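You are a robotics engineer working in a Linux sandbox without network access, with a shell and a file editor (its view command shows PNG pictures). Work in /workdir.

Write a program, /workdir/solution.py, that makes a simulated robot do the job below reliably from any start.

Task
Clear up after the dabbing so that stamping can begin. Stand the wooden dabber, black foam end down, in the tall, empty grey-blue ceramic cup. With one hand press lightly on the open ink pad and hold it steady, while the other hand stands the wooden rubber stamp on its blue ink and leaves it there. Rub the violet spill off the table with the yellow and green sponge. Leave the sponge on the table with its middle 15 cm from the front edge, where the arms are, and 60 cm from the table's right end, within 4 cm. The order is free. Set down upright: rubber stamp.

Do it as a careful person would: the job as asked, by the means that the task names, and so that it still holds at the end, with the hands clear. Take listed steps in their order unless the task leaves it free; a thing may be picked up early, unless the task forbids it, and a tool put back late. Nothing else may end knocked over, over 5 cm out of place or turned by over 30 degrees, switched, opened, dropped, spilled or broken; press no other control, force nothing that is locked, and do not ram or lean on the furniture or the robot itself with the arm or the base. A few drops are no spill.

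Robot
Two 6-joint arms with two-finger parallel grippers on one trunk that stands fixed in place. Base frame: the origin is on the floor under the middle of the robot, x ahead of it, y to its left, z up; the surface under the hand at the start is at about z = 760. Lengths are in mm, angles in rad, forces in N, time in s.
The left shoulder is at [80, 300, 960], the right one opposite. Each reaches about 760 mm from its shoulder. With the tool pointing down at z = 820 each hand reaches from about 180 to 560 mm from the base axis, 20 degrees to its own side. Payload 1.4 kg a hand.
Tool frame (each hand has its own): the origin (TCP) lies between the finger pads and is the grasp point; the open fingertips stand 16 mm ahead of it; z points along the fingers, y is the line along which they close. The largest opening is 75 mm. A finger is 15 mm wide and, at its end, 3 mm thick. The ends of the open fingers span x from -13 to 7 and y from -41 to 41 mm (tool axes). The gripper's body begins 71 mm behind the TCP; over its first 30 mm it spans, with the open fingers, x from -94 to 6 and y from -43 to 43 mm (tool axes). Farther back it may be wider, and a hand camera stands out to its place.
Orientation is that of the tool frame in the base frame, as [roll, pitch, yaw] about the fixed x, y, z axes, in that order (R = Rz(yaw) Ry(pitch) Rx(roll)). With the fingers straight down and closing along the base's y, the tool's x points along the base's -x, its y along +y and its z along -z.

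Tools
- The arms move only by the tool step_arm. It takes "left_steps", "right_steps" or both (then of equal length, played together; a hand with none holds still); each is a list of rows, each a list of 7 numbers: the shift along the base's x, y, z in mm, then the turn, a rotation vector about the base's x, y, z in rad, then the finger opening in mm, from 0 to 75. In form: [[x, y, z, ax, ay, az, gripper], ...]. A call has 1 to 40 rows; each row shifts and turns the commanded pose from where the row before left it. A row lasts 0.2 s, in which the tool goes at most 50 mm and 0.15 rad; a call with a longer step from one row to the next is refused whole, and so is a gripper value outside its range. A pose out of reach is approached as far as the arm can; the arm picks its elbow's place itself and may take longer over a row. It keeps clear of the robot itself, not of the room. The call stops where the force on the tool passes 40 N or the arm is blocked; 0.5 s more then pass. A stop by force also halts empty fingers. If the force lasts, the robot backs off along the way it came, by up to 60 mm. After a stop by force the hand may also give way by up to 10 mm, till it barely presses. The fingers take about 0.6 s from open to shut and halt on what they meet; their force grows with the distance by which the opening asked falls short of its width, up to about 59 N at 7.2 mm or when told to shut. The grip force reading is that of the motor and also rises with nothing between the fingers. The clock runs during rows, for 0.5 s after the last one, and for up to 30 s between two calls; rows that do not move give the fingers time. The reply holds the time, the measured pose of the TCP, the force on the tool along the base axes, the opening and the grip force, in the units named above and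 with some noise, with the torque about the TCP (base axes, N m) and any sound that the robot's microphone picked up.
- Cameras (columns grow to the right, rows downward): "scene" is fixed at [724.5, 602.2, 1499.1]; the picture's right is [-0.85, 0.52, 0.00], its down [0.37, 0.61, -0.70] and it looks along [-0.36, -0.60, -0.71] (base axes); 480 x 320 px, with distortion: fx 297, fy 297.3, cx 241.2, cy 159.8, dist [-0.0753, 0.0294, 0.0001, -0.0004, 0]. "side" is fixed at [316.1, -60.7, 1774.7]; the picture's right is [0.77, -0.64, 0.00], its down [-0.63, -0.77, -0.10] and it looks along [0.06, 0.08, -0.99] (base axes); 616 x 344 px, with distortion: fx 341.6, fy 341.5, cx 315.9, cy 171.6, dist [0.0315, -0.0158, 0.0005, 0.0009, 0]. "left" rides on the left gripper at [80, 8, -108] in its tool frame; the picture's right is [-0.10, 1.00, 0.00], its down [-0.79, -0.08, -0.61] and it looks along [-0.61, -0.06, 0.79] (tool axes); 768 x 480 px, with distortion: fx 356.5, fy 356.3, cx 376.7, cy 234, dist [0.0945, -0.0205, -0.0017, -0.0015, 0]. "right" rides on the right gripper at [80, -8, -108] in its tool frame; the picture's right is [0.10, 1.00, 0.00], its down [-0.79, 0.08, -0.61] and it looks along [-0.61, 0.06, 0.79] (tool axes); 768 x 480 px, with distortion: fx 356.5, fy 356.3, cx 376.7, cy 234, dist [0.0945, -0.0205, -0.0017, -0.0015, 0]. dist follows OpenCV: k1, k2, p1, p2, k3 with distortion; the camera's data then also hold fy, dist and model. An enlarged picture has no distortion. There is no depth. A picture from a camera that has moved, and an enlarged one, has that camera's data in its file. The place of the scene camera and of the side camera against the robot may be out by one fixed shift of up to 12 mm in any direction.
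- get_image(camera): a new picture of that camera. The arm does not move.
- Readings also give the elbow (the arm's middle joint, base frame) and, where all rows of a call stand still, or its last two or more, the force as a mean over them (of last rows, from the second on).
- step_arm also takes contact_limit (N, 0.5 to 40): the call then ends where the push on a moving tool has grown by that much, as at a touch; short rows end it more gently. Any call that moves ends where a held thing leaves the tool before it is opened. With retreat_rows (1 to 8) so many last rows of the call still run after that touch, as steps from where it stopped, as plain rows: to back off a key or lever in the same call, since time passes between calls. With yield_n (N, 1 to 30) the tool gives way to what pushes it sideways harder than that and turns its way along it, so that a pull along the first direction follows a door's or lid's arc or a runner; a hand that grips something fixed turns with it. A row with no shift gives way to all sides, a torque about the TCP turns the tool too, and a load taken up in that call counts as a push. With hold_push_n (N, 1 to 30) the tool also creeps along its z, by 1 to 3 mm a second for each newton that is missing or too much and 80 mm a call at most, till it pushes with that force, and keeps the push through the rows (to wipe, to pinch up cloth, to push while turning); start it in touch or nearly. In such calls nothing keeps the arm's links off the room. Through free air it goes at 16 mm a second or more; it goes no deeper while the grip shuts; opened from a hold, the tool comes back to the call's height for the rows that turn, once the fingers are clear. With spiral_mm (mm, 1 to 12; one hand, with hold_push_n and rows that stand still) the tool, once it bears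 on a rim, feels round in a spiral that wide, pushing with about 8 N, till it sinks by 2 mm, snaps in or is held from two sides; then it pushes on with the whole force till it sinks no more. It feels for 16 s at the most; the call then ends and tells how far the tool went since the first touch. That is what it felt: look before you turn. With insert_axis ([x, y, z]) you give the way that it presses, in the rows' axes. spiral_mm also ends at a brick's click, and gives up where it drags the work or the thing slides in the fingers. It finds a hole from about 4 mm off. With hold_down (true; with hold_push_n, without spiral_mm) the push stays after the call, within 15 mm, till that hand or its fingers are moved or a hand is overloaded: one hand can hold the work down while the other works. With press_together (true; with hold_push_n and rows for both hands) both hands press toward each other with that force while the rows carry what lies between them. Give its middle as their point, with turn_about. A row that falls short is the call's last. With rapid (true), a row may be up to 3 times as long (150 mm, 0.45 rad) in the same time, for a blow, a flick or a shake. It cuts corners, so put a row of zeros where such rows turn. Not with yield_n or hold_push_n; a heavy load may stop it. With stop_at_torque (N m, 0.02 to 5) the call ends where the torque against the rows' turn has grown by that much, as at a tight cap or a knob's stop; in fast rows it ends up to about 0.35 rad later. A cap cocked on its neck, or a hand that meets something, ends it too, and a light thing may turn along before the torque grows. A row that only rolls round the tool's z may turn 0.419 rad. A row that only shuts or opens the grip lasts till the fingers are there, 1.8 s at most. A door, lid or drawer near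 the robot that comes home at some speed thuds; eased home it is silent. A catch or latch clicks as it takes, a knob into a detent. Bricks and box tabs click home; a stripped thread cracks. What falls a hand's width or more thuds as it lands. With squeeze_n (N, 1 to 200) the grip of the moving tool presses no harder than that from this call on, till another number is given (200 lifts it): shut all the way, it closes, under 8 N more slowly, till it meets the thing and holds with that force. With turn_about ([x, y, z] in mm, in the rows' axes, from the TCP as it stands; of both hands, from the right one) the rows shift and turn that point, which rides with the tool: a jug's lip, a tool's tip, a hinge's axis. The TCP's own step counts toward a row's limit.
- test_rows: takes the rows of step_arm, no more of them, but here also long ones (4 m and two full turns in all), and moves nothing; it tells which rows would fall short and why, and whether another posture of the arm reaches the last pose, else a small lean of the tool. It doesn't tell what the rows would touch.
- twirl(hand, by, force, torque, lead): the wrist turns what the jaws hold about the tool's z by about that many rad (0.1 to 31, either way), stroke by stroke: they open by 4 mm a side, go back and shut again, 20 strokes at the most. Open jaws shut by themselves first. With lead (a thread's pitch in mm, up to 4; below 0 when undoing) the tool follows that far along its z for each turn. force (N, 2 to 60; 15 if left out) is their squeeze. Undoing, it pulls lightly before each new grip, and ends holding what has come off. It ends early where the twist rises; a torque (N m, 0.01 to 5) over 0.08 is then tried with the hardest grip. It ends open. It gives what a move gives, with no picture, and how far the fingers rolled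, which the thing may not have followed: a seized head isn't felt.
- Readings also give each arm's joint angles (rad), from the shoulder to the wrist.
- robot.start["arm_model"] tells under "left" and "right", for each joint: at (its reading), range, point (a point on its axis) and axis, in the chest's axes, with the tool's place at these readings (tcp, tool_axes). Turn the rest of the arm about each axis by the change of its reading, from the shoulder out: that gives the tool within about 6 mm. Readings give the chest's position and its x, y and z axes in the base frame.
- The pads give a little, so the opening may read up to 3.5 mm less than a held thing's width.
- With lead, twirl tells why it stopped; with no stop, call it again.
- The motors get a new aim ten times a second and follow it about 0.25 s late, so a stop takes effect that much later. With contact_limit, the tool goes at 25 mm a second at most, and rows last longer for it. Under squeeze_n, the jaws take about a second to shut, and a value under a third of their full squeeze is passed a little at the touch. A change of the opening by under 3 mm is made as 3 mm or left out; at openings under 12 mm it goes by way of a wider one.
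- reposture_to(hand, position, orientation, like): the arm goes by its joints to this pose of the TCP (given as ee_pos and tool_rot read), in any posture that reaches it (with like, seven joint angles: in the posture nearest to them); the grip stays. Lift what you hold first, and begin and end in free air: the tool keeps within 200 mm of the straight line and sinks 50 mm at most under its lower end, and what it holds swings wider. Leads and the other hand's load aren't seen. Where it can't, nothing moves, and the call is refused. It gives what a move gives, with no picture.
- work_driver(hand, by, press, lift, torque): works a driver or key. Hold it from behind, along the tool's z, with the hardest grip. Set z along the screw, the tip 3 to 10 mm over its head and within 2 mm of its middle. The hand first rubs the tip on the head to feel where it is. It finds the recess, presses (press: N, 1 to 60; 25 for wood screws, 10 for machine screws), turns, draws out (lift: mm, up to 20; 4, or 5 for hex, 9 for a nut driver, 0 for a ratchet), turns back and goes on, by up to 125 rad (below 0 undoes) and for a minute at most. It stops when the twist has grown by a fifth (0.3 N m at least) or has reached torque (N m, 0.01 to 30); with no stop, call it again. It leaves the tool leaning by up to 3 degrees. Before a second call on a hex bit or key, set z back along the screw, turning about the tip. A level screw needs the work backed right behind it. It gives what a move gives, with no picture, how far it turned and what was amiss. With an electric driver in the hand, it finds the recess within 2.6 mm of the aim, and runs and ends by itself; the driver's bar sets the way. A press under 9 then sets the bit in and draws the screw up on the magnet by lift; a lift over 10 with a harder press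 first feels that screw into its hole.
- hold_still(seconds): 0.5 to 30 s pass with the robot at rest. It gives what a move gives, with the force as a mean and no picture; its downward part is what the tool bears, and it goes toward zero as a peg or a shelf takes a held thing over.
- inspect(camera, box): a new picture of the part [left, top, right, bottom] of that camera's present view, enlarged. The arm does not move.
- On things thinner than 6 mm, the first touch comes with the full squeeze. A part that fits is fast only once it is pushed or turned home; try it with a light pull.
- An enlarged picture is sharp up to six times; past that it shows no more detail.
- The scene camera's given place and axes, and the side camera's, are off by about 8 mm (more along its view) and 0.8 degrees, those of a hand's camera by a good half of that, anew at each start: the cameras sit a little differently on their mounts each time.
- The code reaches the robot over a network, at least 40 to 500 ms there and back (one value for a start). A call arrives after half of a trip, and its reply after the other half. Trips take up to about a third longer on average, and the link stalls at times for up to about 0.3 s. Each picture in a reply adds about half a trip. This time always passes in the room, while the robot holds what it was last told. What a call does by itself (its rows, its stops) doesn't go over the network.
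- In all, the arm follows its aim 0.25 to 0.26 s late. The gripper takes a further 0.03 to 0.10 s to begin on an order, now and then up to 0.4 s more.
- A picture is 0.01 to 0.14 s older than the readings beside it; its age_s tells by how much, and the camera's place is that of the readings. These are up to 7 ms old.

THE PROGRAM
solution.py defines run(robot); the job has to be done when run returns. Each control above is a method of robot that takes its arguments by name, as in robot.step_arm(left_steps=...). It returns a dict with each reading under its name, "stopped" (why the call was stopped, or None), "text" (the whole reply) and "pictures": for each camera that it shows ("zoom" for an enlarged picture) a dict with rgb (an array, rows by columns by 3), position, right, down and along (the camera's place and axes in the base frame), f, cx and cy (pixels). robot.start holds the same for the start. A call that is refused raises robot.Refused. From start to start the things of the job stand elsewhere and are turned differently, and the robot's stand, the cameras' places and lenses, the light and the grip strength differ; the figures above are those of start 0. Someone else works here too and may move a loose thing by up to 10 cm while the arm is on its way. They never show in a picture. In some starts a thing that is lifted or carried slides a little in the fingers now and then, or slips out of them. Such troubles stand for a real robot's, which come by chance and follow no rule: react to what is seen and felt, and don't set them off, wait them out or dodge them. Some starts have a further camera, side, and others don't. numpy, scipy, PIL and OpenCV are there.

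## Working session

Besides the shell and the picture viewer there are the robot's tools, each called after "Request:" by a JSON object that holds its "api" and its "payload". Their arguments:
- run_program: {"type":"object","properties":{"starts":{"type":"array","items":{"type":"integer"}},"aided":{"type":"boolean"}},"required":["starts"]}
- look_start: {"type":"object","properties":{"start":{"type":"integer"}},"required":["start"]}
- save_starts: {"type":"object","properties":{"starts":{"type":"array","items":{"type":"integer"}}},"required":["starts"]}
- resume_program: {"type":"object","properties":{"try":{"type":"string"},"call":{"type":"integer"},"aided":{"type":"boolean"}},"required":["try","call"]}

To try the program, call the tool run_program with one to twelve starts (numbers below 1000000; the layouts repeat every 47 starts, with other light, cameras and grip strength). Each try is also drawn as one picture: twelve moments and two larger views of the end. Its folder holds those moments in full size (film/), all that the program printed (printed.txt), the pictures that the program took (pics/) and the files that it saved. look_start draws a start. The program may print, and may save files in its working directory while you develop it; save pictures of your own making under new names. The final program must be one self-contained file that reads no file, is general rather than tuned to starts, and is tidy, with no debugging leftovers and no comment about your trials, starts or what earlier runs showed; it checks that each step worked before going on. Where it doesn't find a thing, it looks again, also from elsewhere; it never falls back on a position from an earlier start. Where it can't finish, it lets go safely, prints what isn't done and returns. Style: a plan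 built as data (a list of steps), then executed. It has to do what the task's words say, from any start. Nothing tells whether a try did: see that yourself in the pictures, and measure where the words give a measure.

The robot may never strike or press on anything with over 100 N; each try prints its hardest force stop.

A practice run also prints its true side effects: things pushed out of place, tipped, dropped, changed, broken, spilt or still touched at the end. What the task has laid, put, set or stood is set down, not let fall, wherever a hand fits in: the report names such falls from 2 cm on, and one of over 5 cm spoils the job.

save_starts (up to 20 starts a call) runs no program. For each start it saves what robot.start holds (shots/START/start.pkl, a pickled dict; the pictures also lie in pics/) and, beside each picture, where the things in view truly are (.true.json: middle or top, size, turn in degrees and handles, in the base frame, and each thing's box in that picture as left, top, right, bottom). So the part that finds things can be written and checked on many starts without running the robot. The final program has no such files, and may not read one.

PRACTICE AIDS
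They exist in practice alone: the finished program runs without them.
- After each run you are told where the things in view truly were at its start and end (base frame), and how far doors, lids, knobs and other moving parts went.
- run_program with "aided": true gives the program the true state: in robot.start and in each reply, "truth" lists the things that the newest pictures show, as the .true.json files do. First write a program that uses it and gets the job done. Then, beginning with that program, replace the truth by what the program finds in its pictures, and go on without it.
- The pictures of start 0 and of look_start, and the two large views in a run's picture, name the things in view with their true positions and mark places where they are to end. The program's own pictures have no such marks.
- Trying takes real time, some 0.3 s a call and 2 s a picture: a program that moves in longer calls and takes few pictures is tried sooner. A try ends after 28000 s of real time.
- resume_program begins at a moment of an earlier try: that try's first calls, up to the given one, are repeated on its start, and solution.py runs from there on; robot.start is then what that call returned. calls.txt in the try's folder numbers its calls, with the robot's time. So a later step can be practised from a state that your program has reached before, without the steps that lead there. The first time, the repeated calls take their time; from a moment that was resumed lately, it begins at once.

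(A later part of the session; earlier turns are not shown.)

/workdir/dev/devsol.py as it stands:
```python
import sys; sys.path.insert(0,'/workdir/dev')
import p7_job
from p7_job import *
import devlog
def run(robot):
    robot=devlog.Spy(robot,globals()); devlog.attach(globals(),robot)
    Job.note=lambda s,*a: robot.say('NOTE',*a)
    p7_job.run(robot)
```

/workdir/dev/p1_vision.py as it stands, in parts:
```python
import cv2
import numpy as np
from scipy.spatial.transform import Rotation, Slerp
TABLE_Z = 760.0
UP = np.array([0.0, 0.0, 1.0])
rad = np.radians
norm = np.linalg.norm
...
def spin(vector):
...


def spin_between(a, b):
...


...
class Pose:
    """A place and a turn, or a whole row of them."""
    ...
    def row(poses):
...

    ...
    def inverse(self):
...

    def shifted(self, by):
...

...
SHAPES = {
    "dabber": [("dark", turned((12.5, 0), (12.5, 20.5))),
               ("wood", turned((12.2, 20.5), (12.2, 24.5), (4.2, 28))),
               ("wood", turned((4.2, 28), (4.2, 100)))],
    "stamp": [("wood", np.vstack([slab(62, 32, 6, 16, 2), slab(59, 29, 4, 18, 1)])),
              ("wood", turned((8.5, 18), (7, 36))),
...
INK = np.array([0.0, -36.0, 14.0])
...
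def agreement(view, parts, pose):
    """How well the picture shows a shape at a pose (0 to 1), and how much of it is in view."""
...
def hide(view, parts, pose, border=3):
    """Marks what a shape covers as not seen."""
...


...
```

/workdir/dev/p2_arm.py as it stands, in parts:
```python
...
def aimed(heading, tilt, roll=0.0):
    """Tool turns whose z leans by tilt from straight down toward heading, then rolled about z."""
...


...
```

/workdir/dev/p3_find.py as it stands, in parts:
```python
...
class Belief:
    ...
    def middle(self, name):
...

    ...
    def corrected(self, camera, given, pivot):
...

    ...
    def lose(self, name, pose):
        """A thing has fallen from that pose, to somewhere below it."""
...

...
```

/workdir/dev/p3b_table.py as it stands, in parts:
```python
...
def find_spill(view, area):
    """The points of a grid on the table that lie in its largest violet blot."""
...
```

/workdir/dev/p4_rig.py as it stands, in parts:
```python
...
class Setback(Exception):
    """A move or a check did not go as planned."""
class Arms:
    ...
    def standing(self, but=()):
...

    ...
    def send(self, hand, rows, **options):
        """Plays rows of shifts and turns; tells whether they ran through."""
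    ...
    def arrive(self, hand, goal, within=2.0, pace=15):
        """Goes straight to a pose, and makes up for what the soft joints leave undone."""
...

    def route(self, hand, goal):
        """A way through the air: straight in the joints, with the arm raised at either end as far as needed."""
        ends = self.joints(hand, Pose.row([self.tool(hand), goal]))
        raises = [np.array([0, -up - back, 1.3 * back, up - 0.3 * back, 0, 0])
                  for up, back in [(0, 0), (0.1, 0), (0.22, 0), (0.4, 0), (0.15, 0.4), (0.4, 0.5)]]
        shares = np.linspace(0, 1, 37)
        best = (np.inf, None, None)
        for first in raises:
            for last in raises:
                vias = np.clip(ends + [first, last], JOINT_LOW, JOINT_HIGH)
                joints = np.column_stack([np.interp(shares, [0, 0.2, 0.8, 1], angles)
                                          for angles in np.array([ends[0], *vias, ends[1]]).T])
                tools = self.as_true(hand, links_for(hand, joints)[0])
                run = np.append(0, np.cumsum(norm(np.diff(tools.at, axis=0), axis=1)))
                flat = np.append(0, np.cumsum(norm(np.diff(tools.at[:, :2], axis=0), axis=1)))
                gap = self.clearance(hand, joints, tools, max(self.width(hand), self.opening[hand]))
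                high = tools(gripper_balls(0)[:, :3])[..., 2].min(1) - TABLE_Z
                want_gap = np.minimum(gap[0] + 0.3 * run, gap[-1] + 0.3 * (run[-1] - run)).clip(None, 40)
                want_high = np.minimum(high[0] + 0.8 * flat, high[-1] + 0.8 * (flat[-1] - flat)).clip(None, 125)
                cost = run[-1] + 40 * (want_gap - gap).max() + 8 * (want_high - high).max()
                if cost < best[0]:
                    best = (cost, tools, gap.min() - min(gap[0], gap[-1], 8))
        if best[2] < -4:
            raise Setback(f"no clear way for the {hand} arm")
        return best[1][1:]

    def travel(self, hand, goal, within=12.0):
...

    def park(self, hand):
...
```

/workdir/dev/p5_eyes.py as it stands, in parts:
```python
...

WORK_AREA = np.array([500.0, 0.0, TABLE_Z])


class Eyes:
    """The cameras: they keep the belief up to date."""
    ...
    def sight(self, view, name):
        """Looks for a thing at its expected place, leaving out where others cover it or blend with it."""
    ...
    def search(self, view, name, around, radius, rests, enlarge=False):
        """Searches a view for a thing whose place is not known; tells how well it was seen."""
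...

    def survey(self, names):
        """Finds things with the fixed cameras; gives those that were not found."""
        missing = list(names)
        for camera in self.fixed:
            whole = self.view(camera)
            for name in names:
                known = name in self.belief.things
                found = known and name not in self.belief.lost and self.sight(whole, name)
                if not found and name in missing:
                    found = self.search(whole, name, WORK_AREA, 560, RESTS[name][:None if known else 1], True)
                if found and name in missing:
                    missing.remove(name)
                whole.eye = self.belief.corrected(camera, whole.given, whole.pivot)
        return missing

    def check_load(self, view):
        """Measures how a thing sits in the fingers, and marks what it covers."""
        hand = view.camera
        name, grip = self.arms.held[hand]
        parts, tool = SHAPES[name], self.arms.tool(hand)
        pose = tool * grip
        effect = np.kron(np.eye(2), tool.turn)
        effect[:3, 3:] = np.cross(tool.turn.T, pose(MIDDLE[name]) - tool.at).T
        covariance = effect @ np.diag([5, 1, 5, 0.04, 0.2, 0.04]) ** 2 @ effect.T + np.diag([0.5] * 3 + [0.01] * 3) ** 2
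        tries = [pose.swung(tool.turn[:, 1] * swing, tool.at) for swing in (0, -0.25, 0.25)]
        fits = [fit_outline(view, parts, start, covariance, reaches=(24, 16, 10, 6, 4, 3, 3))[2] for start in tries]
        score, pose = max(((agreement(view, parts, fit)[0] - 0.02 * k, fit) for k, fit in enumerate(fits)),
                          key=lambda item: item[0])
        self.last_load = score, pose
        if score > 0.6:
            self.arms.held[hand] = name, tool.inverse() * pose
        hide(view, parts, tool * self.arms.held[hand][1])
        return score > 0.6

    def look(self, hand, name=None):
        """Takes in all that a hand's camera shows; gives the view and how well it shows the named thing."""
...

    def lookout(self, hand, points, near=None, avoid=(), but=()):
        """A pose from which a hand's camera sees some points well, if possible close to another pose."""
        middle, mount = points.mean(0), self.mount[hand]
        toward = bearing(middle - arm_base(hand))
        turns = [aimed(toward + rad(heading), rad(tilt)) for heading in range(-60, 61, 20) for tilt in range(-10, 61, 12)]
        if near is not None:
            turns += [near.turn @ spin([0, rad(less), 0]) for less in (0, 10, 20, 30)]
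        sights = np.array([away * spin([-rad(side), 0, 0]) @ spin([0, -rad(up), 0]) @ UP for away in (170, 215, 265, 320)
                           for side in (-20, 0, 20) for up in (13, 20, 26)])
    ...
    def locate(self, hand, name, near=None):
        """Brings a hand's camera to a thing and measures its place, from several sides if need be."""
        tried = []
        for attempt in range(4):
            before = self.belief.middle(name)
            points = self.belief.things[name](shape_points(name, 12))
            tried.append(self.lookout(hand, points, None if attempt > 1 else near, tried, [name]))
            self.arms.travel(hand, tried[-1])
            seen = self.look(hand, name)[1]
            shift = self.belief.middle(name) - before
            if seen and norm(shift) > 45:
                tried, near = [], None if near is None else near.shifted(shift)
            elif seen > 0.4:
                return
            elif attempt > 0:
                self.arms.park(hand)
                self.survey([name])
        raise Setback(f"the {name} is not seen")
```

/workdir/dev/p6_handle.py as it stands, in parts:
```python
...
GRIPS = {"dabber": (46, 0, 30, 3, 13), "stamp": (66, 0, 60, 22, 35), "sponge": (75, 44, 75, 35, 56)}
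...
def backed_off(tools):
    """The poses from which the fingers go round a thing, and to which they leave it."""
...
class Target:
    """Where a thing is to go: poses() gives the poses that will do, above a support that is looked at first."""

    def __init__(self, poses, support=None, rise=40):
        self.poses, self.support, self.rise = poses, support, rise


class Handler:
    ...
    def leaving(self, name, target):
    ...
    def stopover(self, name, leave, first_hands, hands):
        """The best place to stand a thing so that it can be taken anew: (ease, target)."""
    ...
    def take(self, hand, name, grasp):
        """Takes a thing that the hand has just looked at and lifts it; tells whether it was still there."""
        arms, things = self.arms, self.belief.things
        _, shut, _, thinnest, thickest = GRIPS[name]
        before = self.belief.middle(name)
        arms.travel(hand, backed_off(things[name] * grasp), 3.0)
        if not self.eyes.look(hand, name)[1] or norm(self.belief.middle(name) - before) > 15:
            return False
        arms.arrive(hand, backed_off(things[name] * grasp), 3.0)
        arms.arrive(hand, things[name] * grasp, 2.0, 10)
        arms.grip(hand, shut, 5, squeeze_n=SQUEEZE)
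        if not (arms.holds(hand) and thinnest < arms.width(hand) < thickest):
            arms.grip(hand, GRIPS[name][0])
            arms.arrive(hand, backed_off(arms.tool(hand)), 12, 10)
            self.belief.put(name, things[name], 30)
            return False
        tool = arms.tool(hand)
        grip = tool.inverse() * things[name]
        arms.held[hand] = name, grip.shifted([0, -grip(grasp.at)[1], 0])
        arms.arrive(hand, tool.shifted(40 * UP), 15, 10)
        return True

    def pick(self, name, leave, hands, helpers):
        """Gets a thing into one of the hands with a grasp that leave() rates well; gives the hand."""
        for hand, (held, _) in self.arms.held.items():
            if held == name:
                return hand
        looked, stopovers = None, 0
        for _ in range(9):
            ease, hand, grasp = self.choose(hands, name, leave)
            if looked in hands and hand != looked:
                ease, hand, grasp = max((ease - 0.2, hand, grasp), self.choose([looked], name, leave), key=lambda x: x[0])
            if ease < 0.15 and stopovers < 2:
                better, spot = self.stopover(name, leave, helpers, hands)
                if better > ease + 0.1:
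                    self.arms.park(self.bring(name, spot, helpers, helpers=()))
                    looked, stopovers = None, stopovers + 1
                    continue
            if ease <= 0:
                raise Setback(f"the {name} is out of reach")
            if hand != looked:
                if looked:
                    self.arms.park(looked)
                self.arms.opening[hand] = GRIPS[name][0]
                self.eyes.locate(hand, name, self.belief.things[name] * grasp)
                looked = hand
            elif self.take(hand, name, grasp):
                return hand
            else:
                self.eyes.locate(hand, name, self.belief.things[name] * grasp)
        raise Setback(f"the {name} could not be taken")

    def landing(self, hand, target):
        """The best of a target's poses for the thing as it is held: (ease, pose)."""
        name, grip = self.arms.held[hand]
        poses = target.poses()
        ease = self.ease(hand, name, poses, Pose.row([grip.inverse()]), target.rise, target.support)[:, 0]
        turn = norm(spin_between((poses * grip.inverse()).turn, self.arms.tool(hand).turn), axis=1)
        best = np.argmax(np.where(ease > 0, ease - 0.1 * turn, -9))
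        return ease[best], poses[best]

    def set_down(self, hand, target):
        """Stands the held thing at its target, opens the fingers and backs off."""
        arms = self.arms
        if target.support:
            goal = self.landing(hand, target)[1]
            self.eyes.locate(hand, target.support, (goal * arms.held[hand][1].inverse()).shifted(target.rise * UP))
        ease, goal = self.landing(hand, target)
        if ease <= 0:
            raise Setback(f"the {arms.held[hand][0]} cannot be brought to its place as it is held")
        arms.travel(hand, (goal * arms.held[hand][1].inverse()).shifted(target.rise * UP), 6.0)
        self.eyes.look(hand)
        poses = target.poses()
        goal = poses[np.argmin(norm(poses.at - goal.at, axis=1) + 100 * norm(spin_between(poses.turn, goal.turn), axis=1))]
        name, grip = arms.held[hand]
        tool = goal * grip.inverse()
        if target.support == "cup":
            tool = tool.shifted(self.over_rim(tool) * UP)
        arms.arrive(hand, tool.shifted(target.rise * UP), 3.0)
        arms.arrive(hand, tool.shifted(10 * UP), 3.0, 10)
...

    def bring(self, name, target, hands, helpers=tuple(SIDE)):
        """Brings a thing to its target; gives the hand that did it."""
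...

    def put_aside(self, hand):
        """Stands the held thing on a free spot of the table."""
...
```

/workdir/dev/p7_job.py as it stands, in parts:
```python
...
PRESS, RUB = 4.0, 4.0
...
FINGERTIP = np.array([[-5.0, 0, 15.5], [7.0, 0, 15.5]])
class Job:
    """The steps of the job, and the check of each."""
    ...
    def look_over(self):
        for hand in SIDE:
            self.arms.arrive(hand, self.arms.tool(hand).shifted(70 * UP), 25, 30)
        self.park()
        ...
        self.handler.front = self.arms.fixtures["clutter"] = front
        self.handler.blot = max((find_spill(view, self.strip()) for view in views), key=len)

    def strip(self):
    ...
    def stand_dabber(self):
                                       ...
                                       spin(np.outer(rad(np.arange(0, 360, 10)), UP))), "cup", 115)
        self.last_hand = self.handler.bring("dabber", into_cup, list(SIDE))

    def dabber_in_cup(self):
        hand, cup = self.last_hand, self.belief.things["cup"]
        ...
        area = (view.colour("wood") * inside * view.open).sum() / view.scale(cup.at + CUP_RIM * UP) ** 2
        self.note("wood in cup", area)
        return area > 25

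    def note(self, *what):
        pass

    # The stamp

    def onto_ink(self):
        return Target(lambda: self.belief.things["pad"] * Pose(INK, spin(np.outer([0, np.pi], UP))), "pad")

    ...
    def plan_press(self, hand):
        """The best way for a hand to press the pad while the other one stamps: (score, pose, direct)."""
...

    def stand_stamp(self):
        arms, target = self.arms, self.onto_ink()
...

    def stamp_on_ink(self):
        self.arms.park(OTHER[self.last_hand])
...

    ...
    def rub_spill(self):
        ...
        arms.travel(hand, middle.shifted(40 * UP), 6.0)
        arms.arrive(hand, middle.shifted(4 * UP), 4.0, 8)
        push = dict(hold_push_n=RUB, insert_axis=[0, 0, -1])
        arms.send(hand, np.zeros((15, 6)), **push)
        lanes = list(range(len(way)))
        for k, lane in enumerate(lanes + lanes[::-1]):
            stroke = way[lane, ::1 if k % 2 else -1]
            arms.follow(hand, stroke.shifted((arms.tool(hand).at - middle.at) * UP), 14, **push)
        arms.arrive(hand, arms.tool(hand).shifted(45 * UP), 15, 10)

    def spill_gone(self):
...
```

View /workdir/dev/v.png

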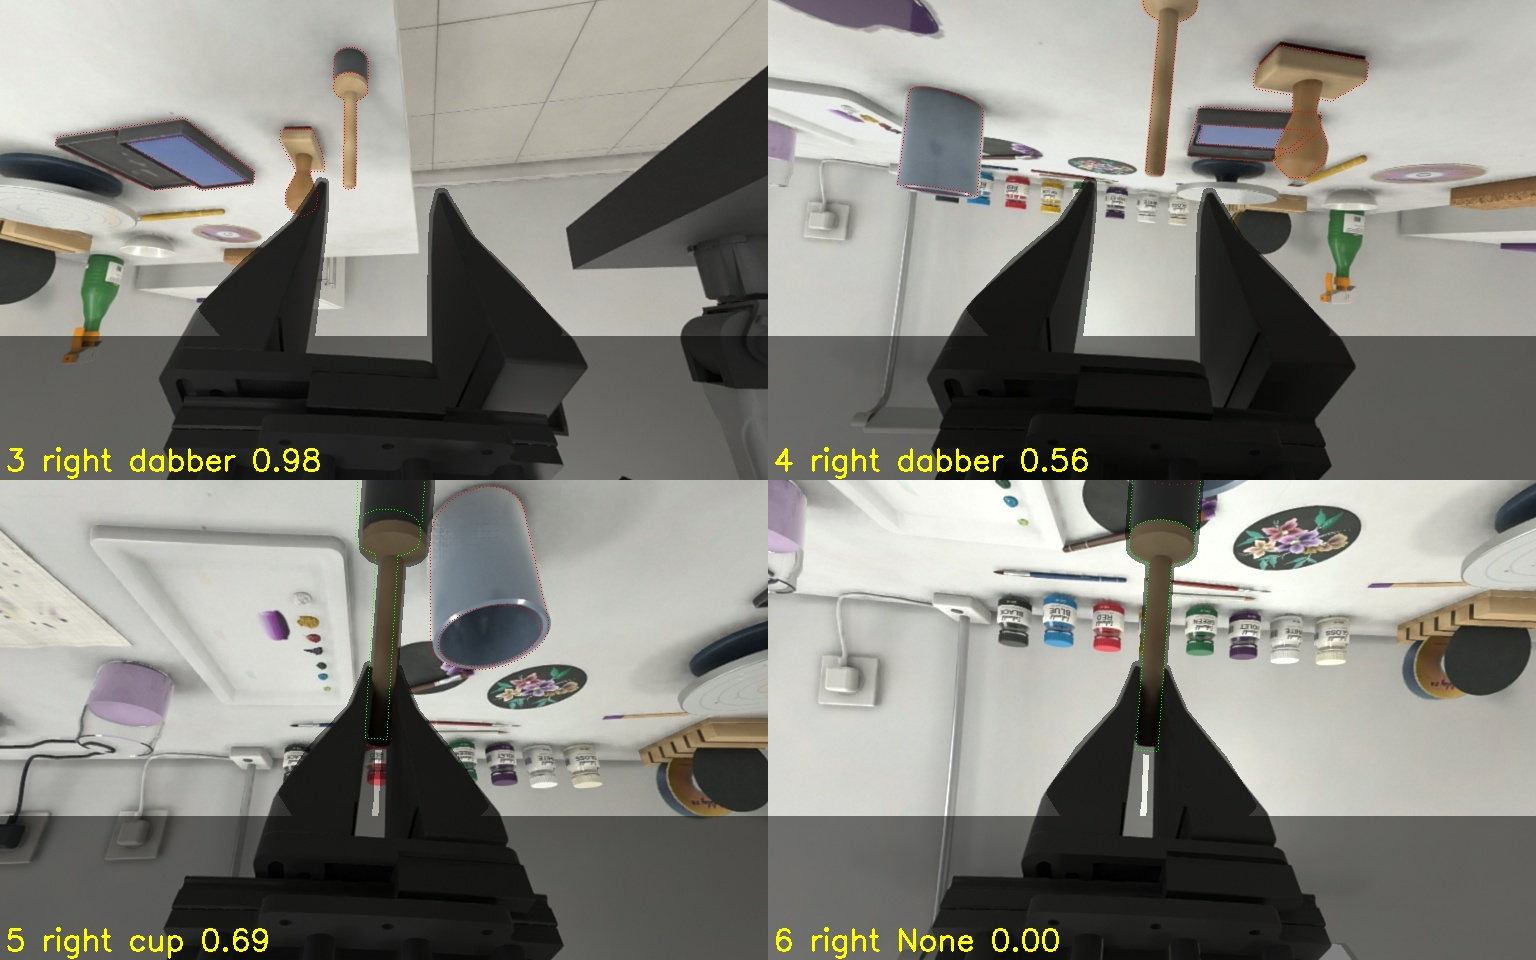

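```bash
cd /workdir/dev; python3 - <<'E'
import re
def sub(f,a,b,n=1):
    s=open(f).read(); assert s.count(a)>=1,(f,a); open(f,'w').write(s.replace(a,b,n))
# arms
sub('p4_rig.py','''    def route(self, hand, goal):''','''    def touch_down(self, hand, force, rows=8, **options):
        """Lets the tool sink till it bears on something."""
        self.send(hand, np.zeros((rows, 6)), hold_push_n=force, insert_axis=[0, 0, -1], **options)

    def rise(self, hand, by):
        self.arrive(hand, self.tool(hand).shifted(by * UP), 0.35 * by, by / 4)

    def route(self, hand, goal):''')
# eyes
sub('p5_eyes.py','''    def survey(self, names):
        """Finds things with the fixed cameras; gives those that were not found."""
        missing = list(names)
        for camera in self.fixed:
            whole = self.view(camera)
            for name in names:
                known = name in self.belief.things
                found = known and name not in self.belief.lost and self.sight(whole, name)
                if not found and name in missing:
                    found = self.search(whole, name, WORK_AREA, 560, RESTS[name][:None if known else 1], True)
                if found and name in missing:
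                    missing.remove(name)
                whole.eye = self.belief.corrected(camera, whole.given, whole.pivot)
        return missing
''','''    def scan(self):
        """Views of the whole table from the free hands, taken one by one as they are asked for."""
        for hand in [hand for hand in SIDE if hand not in self.arms.held]:
            for x, y, heading, tilt in SCAN:
                self.arms.travel(hand, Pose([x, y * SIDE[hand], 970], aimed(rad(heading) * SIDE[hand], rad(tilt))), 25)
                yield self.look(hand)[0]
            self.arms.park(hand)

    def survey(self, names, scan=True):
        """Finds things with the fixed cameras, else with those of the hands; gives those that were not found."""
        missing = list(names)
        for whole in chain(map(self.view, self.fixed), self.scan() if scan else ()):
            fixed = whole.camera in self.fixed
            for name in names if fixed else list(missing):
                known = name in self.belief.things
                found = known and name not in self.belief.lost and self.sight(whole, name)
                if not found and name in missing:
                    found = self.search(whole, name, WORK_AREA, 560, RESTS[name][:None if known else 1], fixed)
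                if found and name in missing:
                    missing.remove(name)
                whole.eye = self.belief.corrected(whole.camera, whole.given, whole.pivot)
            if not missing and whole.camera not in self.fixed[:-1]:
                break
        return missing
''')
sub('p5_eyes.py','''WORK_AREA = np.array([500.0, 0.0, TABLE_Z])
''','''WORK_AREA = np.array([500.0, 0.0, TABLE_Z])
# Where the left hand goes to look over the table, the right one opposite: x, y, heading and tilt.
SCAN = [(300, 100, -40, 0), (450, 80, -20, 15), (450, 330, 0, 15), (280, 400, 30, 0)]
''')
sub('p1_vision.py','import cv2\n','from contextlib import suppress\nfrom itertools import chain\n\nimport cv2\n')
sub('p5_eyes.py','''        if score > 0.6:
            self.arms.held[hand] = name, tool.inverse() * pose
        hide(view, parts, tool * self.arms.held[hand][1])
        return score > 0.6
''','''        if score > np.clip(agreement(view, parts, tool * grip)[0] + 0.15, 0.6, 0.8):
            self.arms.held[hand] = name, tool.inverse() * pose
        hide(view, parts, tool * self.arms.held[hand][1])
''')
sub('p5_eyes.py','''    def lookout(self''','''    def unmoved(self, hand, name):
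        """Looks once more with a hand's camera, else with the fixed ones: is a thing still where it was?"""
        before = self.belief.middle(name)
        missed = False
        for view in chain([self.look(hand)[0]], map(self.view, self.fixed)):
            if self.sight(view, name):
                return norm(self.belief.middle(name) - before) < 15
            missed |= agreement(view, SHAPES[name], self.belief.things[name])[1] > 0.7
        return not missed

    def lookout(self''')
sub('p5_eyes.py','''                self.arms.park(hand)
                self.survey([name])''','''                self.arms.park(hand)
                self.survey([name], scan=attempt > 1)''')
# handler
s=open('p6_handle.py').read()
a=s.index('    def set_down('); b=s.index('    def bring(')
s=s[:a]+'''    def hover(self, hand, target):
        """Carries the held thing to just above its target, and makes sure that the support is still there."""
        arms = self.arms
        for _ in range(3):
            if target.support:
                self.eyes.locate(hand, target.support, self.landing(hand, target)[1].shifted(target.rise * UP))
            else:
                self.eyes.look(hand)
            ease, tool = self.landing(hand, target)
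            if ease <= 0:
                raise Setback(f"the {arms.held[hand][0]} cannot be brought to its place as it is held")
            arms.travel(hand, tool.shifted(target.rise * UP), 6.0)
            if not target.support:
                self.eyes.look(hand)
            if not target.support or self.eyes.unmoved(hand, target.support):
                break

    def set_down(self, hand, target):
        """Stands the held thing at its target, opens the fingers and backs off."""
        arms = self.arms
        self.hover(hand, target)
        name, grip = arms.held[hand]
        tools, now = target.poses() * grip.inverse(), arms.tool(hand)
        tool = tools[np.argmin(norm(tools.at - now.at, axis=1) + 100 * norm(spin_between(tools.turn, now.turn), axis=1))]
        arms.arrive(hand, tool.shifted(target.rise * UP), 3.0)
        arms.arrive(hand, tool.shifted(14 * UP), 3.0, 10)
        target.guard()
        arms.touch_down(hand, 1.5)
        if arms.tool(hand).at[2] > tool.at[2] + 20:
            raise Setback(f"the {name} does not get down to its place")
        del arms.held[hand]
        self.belief.put(name, tool * grip, 6)
        arms.grip(hand, GRIPS[name][2], 4)
        arms.arrive(hand, backed_off(arms.tool(hand)), 12, 10)

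'''+s[b:]
s=s.replace('''        """The best of a target's poses for the thing as it is held: (ease, pose)."""''','''        """The best tool pose to leave the thing, as it is held, at a target: (ease, pose)."""''')
s=s.replace('return ease[best], poses[best]','return ease[best], poses[best] * grip.inverse()')
s=s.replace('''    """Where a thing is to go: poses() gives the poses that will do, above a support that is looked at first."""

    def __init__(self, poses, support=None, rise=40):
        self.poses, self.support, self.rise = poses, support, rise''','''    """Where a thing is to go.

    poses() gives the poses that will do; the support is looked at first; guard() may object before the touch.
    """

    def __init__(self, poses, support=None, rise=40, guard=lambda: None):
        self.poses, self.support, self.rise, self.guard = poses, support, rise, guard''')
s=s.replace("        arms.arrive(hand, tool.shifted(40 * UP), 15, 10)\n        return True","        arms.rise(hand, 40)\n        return True")
s=s.replace('''        """Gets a thing into one of the hands with a grasp that leave() rates well; gives the hand."""
        for hand, (held, _) in self.arms.held.items():
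            if held == name:
                return hand
''','''        """Gets a thing into one of the hands with a grasp that leave() rates well; gives the hand."""
        for hand, (held, grip) in list(self.arms.held.items()):
            if held == name and hand in hands and leave(hand, Pose.row([grip.inverse()])).max() > 0:
                return hand
            self.put_aside(hand)
            self.arms.park(hand)
        if name in self.belief.lost and self.eyes.survey([name]):
            raise Setback(f"the {name} is not found")
''')
open('p6_handle.py','w').write(s)
# job
s=open('p7_job.py').read()
s=s.replace("self.arms.arrive(hand, self.arms.tool(hand).shifted(70 * UP), 25, 30)","self.arms.rise(hand, max(960 - self.arms.tool(hand).at[2], 10))")
s=s.replace('''        self.handler.blot = max((find_spill(view, self.strip()) for view in views), key=len)
''','''        for seen, view in enumerate(chain(views, self.eyes.scan()), 1):
            self.handler.blot = max(self.handler.blot, find_spill(view, self.strip()), key=len)
            if seen >= len(views) and len(self.handler.blot) > 100:
                break
        self.park()
''')
s=s.replace('''        self.note("wood in cup", area)
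        return area > 25
''','''        self.note("wood in cup", area)
        if area > 25:
            self.belief.things.pop("dabber", None)
        else:
            self.belief.lose("dabber", cup)
        return area > 25
''')
s=s.replace('''        self.last_hand = self.handler.bring("dabber", into_cup, list(SIDE))
''','''        self.last_hand = self.handler.bring("dabber", into_cup, list(SIDE))
        self.belief.lost.add("dabber")
''')
a=s.index('    def stand_stamp('); b=s.index('    def stamp_on_ink(')
s=s[:a]+'''    def hold_pad(self):
        """Presses the pad with the hand that leaves the other one free to stamp; gives that hand."""
        arms, looked = self.arms, None
        for _ in range(7):
            plans = {hand: self.plan_press(hand) for hand in SIDE}
            hand = max(plans, key=lambda hand: plans[hand][0] + 0.15 * (hand == looked))
            score, press, direct = plans[hand]
            self.note("press", hand, score, direct, press is not None and self.belief.things["pad"].inverse()(press.at))
            if press is None:
                break
            if not direct:
                self.park()
                leave = self.handler.leaving("stamp", self.onto_ink())
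                spot = self.handler.stopover("stamp", leave, SIDE, [OTHER[hand]])[1]
                arms.park(self.handler.bring("stamp", spot, list(SIDE), helpers=()))
                looked = None
                continue
            if hand == looked:
                on_pad = self.belief.things["pad"].inverse() * press
                arms.travel(hand, press.shifted(30 * UP), 4.0)
                if self.eyes.unmoved(hand, "pad"):
                    arms.arrive(hand, (self.belief.things["pad"] * on_pad).shifted(12 * UP), 2.5, 8)
                    arms.touch_down(hand, PRESS, 12, hold_down=True)
                    self.note("pressed", arms.tool(hand).at - press.at)
                    return hand
            arms.park(OTHER[hand])
            arms.opening[hand] = 0.0
            self.eyes.locate(hand, "pad", press.shifted(40 * UP))
            looked = hand
        raise Setback("the pad cannot be held while the stamp is stood on it")

    def check_hold(self, hand):
        x, y, z = min(self.belief.things["pad"].inverse()(self.arms.tool(hand)(FINGERTIP)), key=lambda tip: tip[2])
        self.note("hold", x, y, z, self.arms.readings[hand + "_ft_force"])
        if abs(x) > 60 or abs(y) > 76 or z > (28 if y < 0 else 18):
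            raise Setback("the pad is no longer held")

    def stand_stamp(self):
        self.park()
        hand = self.hold_pad()
        self.last_hand = OTHER[hand]
        try:
            self.handler.bring("stamp", self.onto_ink(lambda: self.check_hold(hand)), [OTHER[hand]], [OTHER[hand]])
            self.eyes.look(OTHER[hand], "stamp")
        finally:
            self.arms.rise(hand, 45)

'''+s[b:]
s=s.replace('''    def onto_ink(self):
        return Target(lambda: self.belief.things["pad"] * Pose(INK, spin(np.outer([0, np.pi], UP))), "pad")''','''    def onto_ink(self, guard=lambda: None):
        return Target(lambda: self.belief.things["pad"] * Pose(INK, spin(np.outer([0, np.pi], UP))), "pad", 40, guard)''')
s=s.replace('''        arms.arrive(hand, middle.shifted(4 * UP), 4.0, 8)
        push = dict(hold_push_n=RUB, insert_axis=[0, 0, -1])
        arms.send(hand, np.zeros((15, 6)), **push)
''','''        arms.arrive(hand, middle.shifted(10 * UP), 4.0, 8)
        arms.touch_down(hand, RUB, 15)
''')
s=s.replace("* UP), 14, **push)","* UP), 14,\n                        hold_push_n=RUB, insert_axis=[0, 0, -1])")
s=s.replace("        arms.arrive(hand, arms.tool(hand).shifted(45 * UP), 15, 10)\n","        arms.rise(hand, 45)\n")
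a=s.index('\n\nPLAN = ')
s=s[:a]+'''
    # When a step goes wrong

    def recover(self):
        """Lifts the hands, stands what they hold on the table and looks at everything anew."""
        for hand in SIDE:
            if self.arms.tool(hand).at[2] < TABLE_Z + 150:
                with suppress(Setback):
                    self.arms.rise(hand, 60)
        for hand in list(self.arms.held):
            with suppress(Setback):
                self.handler.put_aside(hand)
        with suppress(Setback):
            self.park()
            self.eyes.survey(list(self.arms.standing()), scan=False)


PLAN = [("find the things", Job.look_over, Job.all_found),
        ("stand the dabber in the cup", Job.stand_dabber, Job.dabber_in_cup),
        ("stand the stamp on the ink while the pad is held", Job.stand_stamp, Job.stamp_on_ink),
        ("measure the table's right front corner", Job.measure_corner, Job.corner_known),
        ("rub the spill off", Job.rub_spill, Job.spill_gone),
        ("leave the sponge at its place", Job.leave_sponge, Job.sponge_in_place)]


def run(robot):
    job = Job(robot)
    for title, do, check in PLAN:
        job.note("STEP", title)
        for _ in range(3):
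            try:
                do(job)
                if check(job):
                    break
                print(f"{title}: the check failed")
            except (Setback, robot.Refused) as setback:
                print(f"{title}: {setback}")
                job.note("SETBACK", setback)
                job.recover()
        else:
            print("not done:", title)
    job.park()
'''
open('p7_job.py','w').write(s)
E
python3 -c "import p7_job"; cp devsol.py ../solution.py
```

```text
(no output)
```

Request:
{"api": "run_program", "payload": {"starts": [3,1], "aided": true}}

```text
start 3: the program ran to its end; ended at 280 s after 167 calls; force stops 0; side effects: none; picture: runs/011_start3/film.png
truly, at the start (base frame, mm): varnish dabber middle [424.0, 88.0, 810.0], turned -129.0 degrees; brush pot middle [658.0, -114.0, 807.0], turned -88.0 degrees; rubber stamp middle [494.0, 189.0, 799.0], turned 84.0 degrees; ink pad middle [652.0, 199.0, 768.0], turned -83.0 degrees; ink pad top [616.0, 195.0, 774.0], turned -83.0 degrees; sponge middle [439.0, -337.0, 776.0]; craft table top [788.0, -100.0, 760.0], turned -90.0 degrees; yellow wide brush middle [760.0, 359.0, 765.0], turned 3.0 degrees; old silver disc middle [740.0, 480.0, 761.0], turned -78.0 degrees; paint palette middle [794.0, -297.0, 765.0], turned -89.0 degrees; turntable plate middle [800.0, 230.0, 801.0], turned to -0.0 degrees (shut 0.0, open 360.0); paint rag middle [737.0, -516.0, 761.0], its own corners [[656.0, -449.0, 761.0], [675.0, -596.0, 763.0], [817.0, -581.0, 767.0], [804.0, -436.0, 762.0]], 100% lying open; painting turntable middle [800.0, 230.0, 776.0], turned -90.0 degrees
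truly, at the end (base frame, mm): varnish dabber middle [661.0, -116.0, 816.0], turned -126.0 degrees; brush pot middle [655.0, -116.0, 807.0], turned -86.0 degrees; rubber stamp middle [614.0, 201.0, 813.0], turned 96.0 degrees; ink pad middle [652.0, 199.0, 768.0], turned -85.0 degrees; ink pad top [617.0, 196.0, 774.0], turned -85.0 degrees; sponge middle [541.0, -317.0, 776.0]; craft table top [788.0, -100.0, 760.0], turned -90.0 degrees
truly, parts that move: turntable plate turns from 0 (shut) to 360 (open) degrees: -0 at the start, -0 to -0 on the way, -0 at the end; brown flat brush bristles turns from 0 (shut) to 65 (open) degrees: 0.2 at the start, 0.2 to 0.2 on the way, 0.2 at the end; yellow wide brush bristles turns from 0 (shut) to 65 (open) degrees: 0.3 at the start, 0.3 to 0.3 on the way, 0.3 at the end

start 1: the program ran to its end; ended at 350 s after 159 calls; force stops 0; side effects: none; picture: runs/011_start1/film.png
truly, at the start (base frame, mm): varnish dabber middle [387.0, 87.0, 810.0], turned -66.0 degrees; brush pot middle [575.0, -130.0, 807.0], turned 7.0 degrees; rubber stamp middle [408.0, 144.0, 799.0], turned 170.0 degrees; ink pad middle [547.0, 18.0, 768.0], turned -146.0 degrees; ink pad top [527.0, 48.0, 774.0], turned -146.0 degrees; sponge middle [436.0, -254.0, 776.0]; craft table top [688.0, -100.0, 760.0], turned -90.0 degrees; yellow wide brush middle [660.0, 359.0, 765.0], turned 3.0 degrees; paint palette middle [694.0, -297.0, 765.0], turned -89.0 degrees; turntable plate middle [700.0, 230.0, 801.0], turned to -0.0 degrees (shut 0.0, open 360.0); old silver disc middle [640.0, 480.0, 761.0], turned -78.0 degrees; painting turntable middle [700.0, 230.0, 776.0], turned -90.0 degrees; paint rag middle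 [637.0, -516.0, 761.0], its own corners [[556.0, -449.0, 761.0], [575.0, -596.0, 763.0], [717.0, -581.0, 767.0], [704.0, -436.0, 762.0]], 100% lying open; yellow wide brush bristles middle [753.0, 364.0, 766.0], turned to 0.3 degrees (shut 0.0, open 65.0); half-painted disc middle [746.0, -119.0, 761.0], turned 12.0 degrees; sanding block middle [650.0, 610.0, 775.0], turned -5.0 degrees
truly, at the end (base frame, mm): varnish dabber middle [577.0, -129.0, 816.0], turned -110.0 degrees; brush pot middle [575.0, -130.0, 807.0], turned 7.0 degrees; rubber stamp middle [408.0, 144.0, 799.0], turned 170.0 degrees; ink pad middle [547.0, 18.0, 768.0], turned -146.0 degrees; ink pad top [527.0, 48.0, 774.0], turned -146.0 degrees; sponge middle [432.0, -307.0, 776.0]; craft table top [688.0, -100.0, 760.0], turned -90.0 degrees; yellow wide brush middle [660.0, 359.0, 765.0], turned 3.0 degrees
truly, parts that move: turntable plate turns from 0 (shut) to 360 (open) degrees: -0 at the start, -0 to -0 on the way, -0 at the end; yellow wide brush bristles turns from 0 (shut) to 65 (open) degrees: 0.3 at the start, 0.3 to 0.3 on the way, 0.3 at the end; brown flat brush bristles turns from 0 (shut) to 65 (open) degrees: 0.2 at the start, 0.2 to 0.2 on the way, 0.2 at the end; blue round brush bristles turns from 0 (shut) to 65 (open) degrees: 0.3 at the start, 0.3 to 0.3 on the way, 0.3 at the end
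stand the stamp on the ink while the pad is held: the pad cannot be held while the stamp is stood on it
stand the stamp on the ink while the pad is held: the pad cannot be held while the stamp is stood on it
stand the stamp on the ink while the pad is held: the pad cannot be held while the stamp is stood on it
not done: stand the stamp on the ink while the pad is held
```

```bash
cd /workdir/dev; cat > lg.sh <<'E'
#!/bin/bash
# lg.sh RUN : notes, stops
grep -E "NOTE|stopped|SETBACK| NO " /workdir/runs/$1/log.txt | grep -v "dabber NO" | cut -c1-${2:-170}
E
./lg.sh 011_start3; echo; ./lg.sh 011_start1
```

```text
   0.0 #0 NOTE STEP find the things
   7.2 #15 NOTE STEP stand the dabber in the cup
  17.1 #17     sight right stamp NO [0.98, 1.0, 42.67] [ 8.  19.  27.4] err [-0.6  2.3  2. ] tilt 0
  17.1 #17     sight right pad NO [0.51, 0.66, 38.09] [11.4 21.3 40.7] err [-0.8  2.4  0. ] tilt 0
  42.1 #35     sight right cup NO [0.0, 0.0, 0.0] [0. 0. 0.] err [3.4 3.4 0.5] tilt 0
  56.0 #45 NOTE wood in cup 164.03785844298758
  56.0 #45 NOTE STEP stand the stamp on the ink while the pad is held
  60.1 #46 NOTE press right 1.4093717590531882 True [ 62.8 -67.9  25.8]
  64.9 #48 NOTE press right 1.2140243302330544 True [ 57.2 -75.1  27.8]
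  76.1 #52 NOTE pressed [ 5.9 10.1  0.2]
 103.2 #72 NOTE hold 33.972286164843055 -51.40548757059037 16.50240237129799 [-2.1, -2.1, 5.0]
 123.1 #83 NOTE stamp [-5.  -2.2  0. ] -175.79820803909192
 123.1 #83 NOTE STEP measure the table's right front corner
 131.4 #86 NOTE corner 41.43067026138306 -150 [ 390. -950.  760.]
 134.9 #89 NOTE corner 78.16047620773315 32.02775160101771 [ 390. -918.  760.]
 134.9 #89 NOTE STEP rub the spill off
 155.9 #101 NOTE violet 4576 0.583908202991599
 155.9 #101 NOTE rub [0.2 0.  0.  0.  0.  0.  0.  0.  0.  0.  0.  0.  0.  0.  0.  0.  0.  1. ]
 168.3 #106   r 15 [-22.6 -68.7   0. ] -> [482.6 -65.2 788.7] F [-4.3 -2.4  1.5] w 44.3 7.2 {'hold_push_n': 4.0, 'insert_axis': [0, 0, -1]} stopped in row 12 (right hand)
 172.4 #108   r 10 [ -10.6 -106.6   -5.4] -> [482.3 -89.2 786. ] F [-2.7 -0.1  1.4] w 44.3 7.4 {'hold_push_n': 4.0, 'insert_axis': [0, 0, -1]} stopped in row 9 (right han
 176.3 #110   r 8 [-10.7 -82.7  -2.9] -> [ 482.5 -109.   786.5] F [-3.5 -3.   1.4] w 44.3 7.3 {'hold_push_n': 4.0, 'insert_axis': [0, 0, -1]} stopped in row 8 (right hand
 180.3 #112   r 7 [-10.8 -62.9  -3.3] -> [ 483.2 -128.7  783.7] F [0.1 0.7 0.3] w 44.3 7.4 {'hold_push_n': 4.0, 'insert_axis': [0, 0, -1]} stopped in row 7 (right hand): 
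 185.9 #115   r 12 [  7.1 117.8   0. ] -> [ 488.3 -160.5  786.5] F [5.  2.3 1.8] w 44.3 6.9 {'hold_push_n': 4.0, 'insert_axis': [0, 0, -1]} stopped in row 8 (right hand):
 189.4 #117   r 12 [ -0.6 126.3  -6. ] -> [ 490.8 -155.2  784.3] F [0.6 1.9 2.1] w 44.6 8.0 {'hold_push_n': 4.0, 'insert_axis': [0, 0, -1]} stopped in row 6 (right hand):
 195.9 #120   r 12 [  26.7 -115.9    0. ] -> [507.4 -49.8 790.2] F [-8.  -3.6  1.7] w 44.3 7.6 {'hold_push_n': 4.0, 'insert_axis': [0, 0, -1]} stopped in row 9 (right han
 199.9 #122   r 10 [  18.5 -117.5   -4.6] -> [526.2 -80.4 785.9] F [-7.  -3.9  1.4] w 44.3 7.1 {'hold_push_n': 4.0, 'insert_axis': [0, 0, -1]} stopped in row 8 (right han
 203.9 #124   r 8 [ -1.2 -86.7  -2.7] -> [ 532.6 -110.7  787.3] F [-3.4 -1.7  0.6] w 44.3 7.7 {'hold_push_n': 4.0, 'insert_axis': [0, 0, -1]} stopped in row 8 (right hand
 209.7 #127   r 12 [-18.2 110.9   0. ] -> [ 533.  -149.   786.7] F [6.  2.9 1. ] w 44.3 6.6 {'hold_push_n': 4.0, 'insert_axis': [0, 0, -1]} stopped in row 9 (right hand):
 212.9 #129   r 10 [-18.7 116.5  -5.8] -> [ 534.1 -145.2  786.6] F [-0.6 -0.9  0.8] w 44.3 6.8 {'hold_push_n': 4.0, 'insert_axis': [0, 0, -1]} stopped in row 5 (right han
 219.6 #132   r 13 [ -28.  -130.6    0. ] -> [513.2 -39.2 787.6] F [-9.2 -5.9  0.8] w 44.3 6.9 {'hold_push_n': 4.0, 'insert_axis': [0, 0, -1]} stopped in row 9 (right han
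 223.9 #134   r 13 [ -14.9 -130.5   -5.6] -> [508.6 -61.6 788.5] F [-6.9 -4.3  1.5] w 44.3 7.1 {'hold_push_n': 4.0, 'insert_axis': [0, 0, -1]} stopped in row 10 (right ha
 227.9 #136   r 10 [ -10.1 -107.1   -5.7] -> [509.1 -81.8 788.9] F [-6.  -2.6  1.7] w 44.3 7.4 {'hold_push_n': 4.0, 'insert_axis': [0, 0, -1]} stopped in row 9 (right han
 231.9 #138   r 8 [ -9.9 -88.   -4.4] -> [ 507.5 -106.4  785.7] F [ 1.1  0.8 -0.6] w 44.3 6.8 {'hold_push_n': 4.0, 'insert_axis': [0, 0, -1]} stopped in row 8 (right hand
 235.9 #140   r 7 [ -9.2 -62.7  -2.7] -> [ 509.  -130.2  783.7] F [-2.1 -0.1  1.1] w 44.3 7.0 {'hold_push_n': 4.0, 'insert_axis': [0, 0, -1]} stopped in row 7 (right hand
 241.7 #143   r 13 [-46.7 112.1   0. ] -> [ 496.7 -159.2  786.7] F [ 3.6  2.7 -0.5] w 44.3 7.6 {'hold_push_n': 4.0, 'insert_axis': [0, 0, -1]} stopped in row 9 (right han
 245.9 #145   r 12 [-36.1 123.2  -5.8] -> [ 481.2 -116.8  784.7] F [3.  2.9 0.1] w 44.6 7.6 {'hold_push_n': 4.0, 'insert_axis': [0, 0, -1]} stopped in row 10 (right hand)
 255.9 #152 NOTE violet 0 0.43104979168089613
 257.8 #154 NOTE violet 0 0.439245953145277
 257.8 #154 NOTE STEP leave the sponge at its place
 276.6 #166 NOTE sponge [-0.3 -0.9 16. ]

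   0.0 #0 NOTE STEP find the things
   6.6 #15 NOTE STEP stand the dabber in the cup
  49.5 #42 NOTE wood in cup 142.96595526659314
  49.5 #42 NOTE STEP stand the stamp on the ink while the pad is held
  53.0 #43 NOTE press right 1.5676633680142609 True [36.6 37.6 18.4]
  59.3 #45 NOTE press left 1.39567995043756 True [-59.5 -72.3  27.8]
  66.9 #48 NOTE press right 1.5446155071229524 True [45.3 34.  11.8]
  77.5 #51 NOTE press left 1.4129916537184453 True [-59.5 -72.3  27.8]
  87.6 #54 NOTE press right 1.5899901471374192 True [36.6 37.6 18.4]
  96.6 #57 NOTE press left 1.4129916537184453 True [-59.5 -72.3  27.8]
 104.3 #60 NOTE press right 1.6090153580509257 True [44.  35.3 13.8]
 114.2 #63 NOTE SETBACK the pad cannot be held while the stamp is stood on it
 120.5 #67     sight side cup NO [0.42, 1.0, 2.21] [-0.8 -0.3  3.6] err [-1.1  0.7  0.5] tilt 0
 120.5 #67 NOTE press right 1.5901078948160134 True [36.6 37.6 18.4]
 126.8 #69 NOTE press left 1.4129916537184453 True [-59.5 -72.3  27.8]
 134.5 #72 NOTE press right 1.589998131812938 True [36.6 37.6 18.4]
 143.6 #75 NOTE press left 1.4011884978471305 True [-59.5 -72.3  27.8]
 151.3 #78 NOTE press right 1.5899346943258206 True [36.6 37.6 18.4]
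 160.2 #81 NOTE press left 1.415426320518728 True [-59.5 -72.3  27.8]
 168.1 #84 NOTE press right 1.5899249579737704 True [36.6 37.6 18.4]
 177.1 #87 NOTE SETBACK the pad cannot be held while the stamp is stood on it
 182.4 #91     sight side cup NO [0.44, 1.0, 1.32] [-3.1  0.6  7.1] err [-0.9  0.3  0.5] tilt 0
 182.4 #91 NOTE press right 1.5446155071229524 True [45.3 34.  11.8]
 190.5 #93 NOTE press left 1.4129916537184453 True [-59.5 -72.3  27.8]
 200.6 #96 NOTE press right 1.5446155071229524 True [45.3 34.  11.8]
 211.1 #99 NOTE press left 1.4129916537184453 True [-59.5 -72.3  27.8]
 221.2 #102 NOTE press right 1.5446155071229524 True [45.3 34.  11.8]
 231.6 #105 NOTE press left 1.4129916537184453 True [-59.5 -72.3  27.8]
 241.7 #108 NOTE press right 1.5446155071229524 True [45.3 34.  11.8]
 252.2 #111 NOTE SETBACK the pad cannot be held while the stamp is stood on it
 257.5 #114     sight side cup NO [0.4, 1.0, 1.5] [-3.   0.6  7. ] err [-1.   0.5  0.5] tilt 0
 257.5 #114 NOTE STEP measure the table's right front corner
 262.4 #116 NOTE corner 98.89429187774658 -113.74758778181274 [ 285.  -913.7  760. ]
 264.6 #118 NOTE corner 112.34131526947021 9.083844992999843 [ 285.  -904.7  760. ]
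 264.6 #118 NOTE STEP rub the spill off
 279.0 #125   r 5 [0. 0. 0.] -> [ 434.5 -257.8  778.6] F [ 2.3 -0.2  0.7] w 43.9 8.0 {'squeeze_n': 35} stopped in row 5 (right hand): the held thing left the tool; the co
 282.9 #128 NOTE violet 2172 0.656102725223687
 282.9 #128 NOTE rub [0.3 0.4 1.  1.  0.9 0.2 0.  0.  0.  0.  0.  0.  0.  0.6 0.2 1.  1.  1. ]
 327.8 #145 NOTE violet 0 0.5330237005669012
 331.5 #147 NOTE violet 4 0.550918653097466
 331.5 #147 NOTE STEP leave the sponge at its place
 346.4 #158 NOTE sponge [-1.4 -0.  16. ]
```

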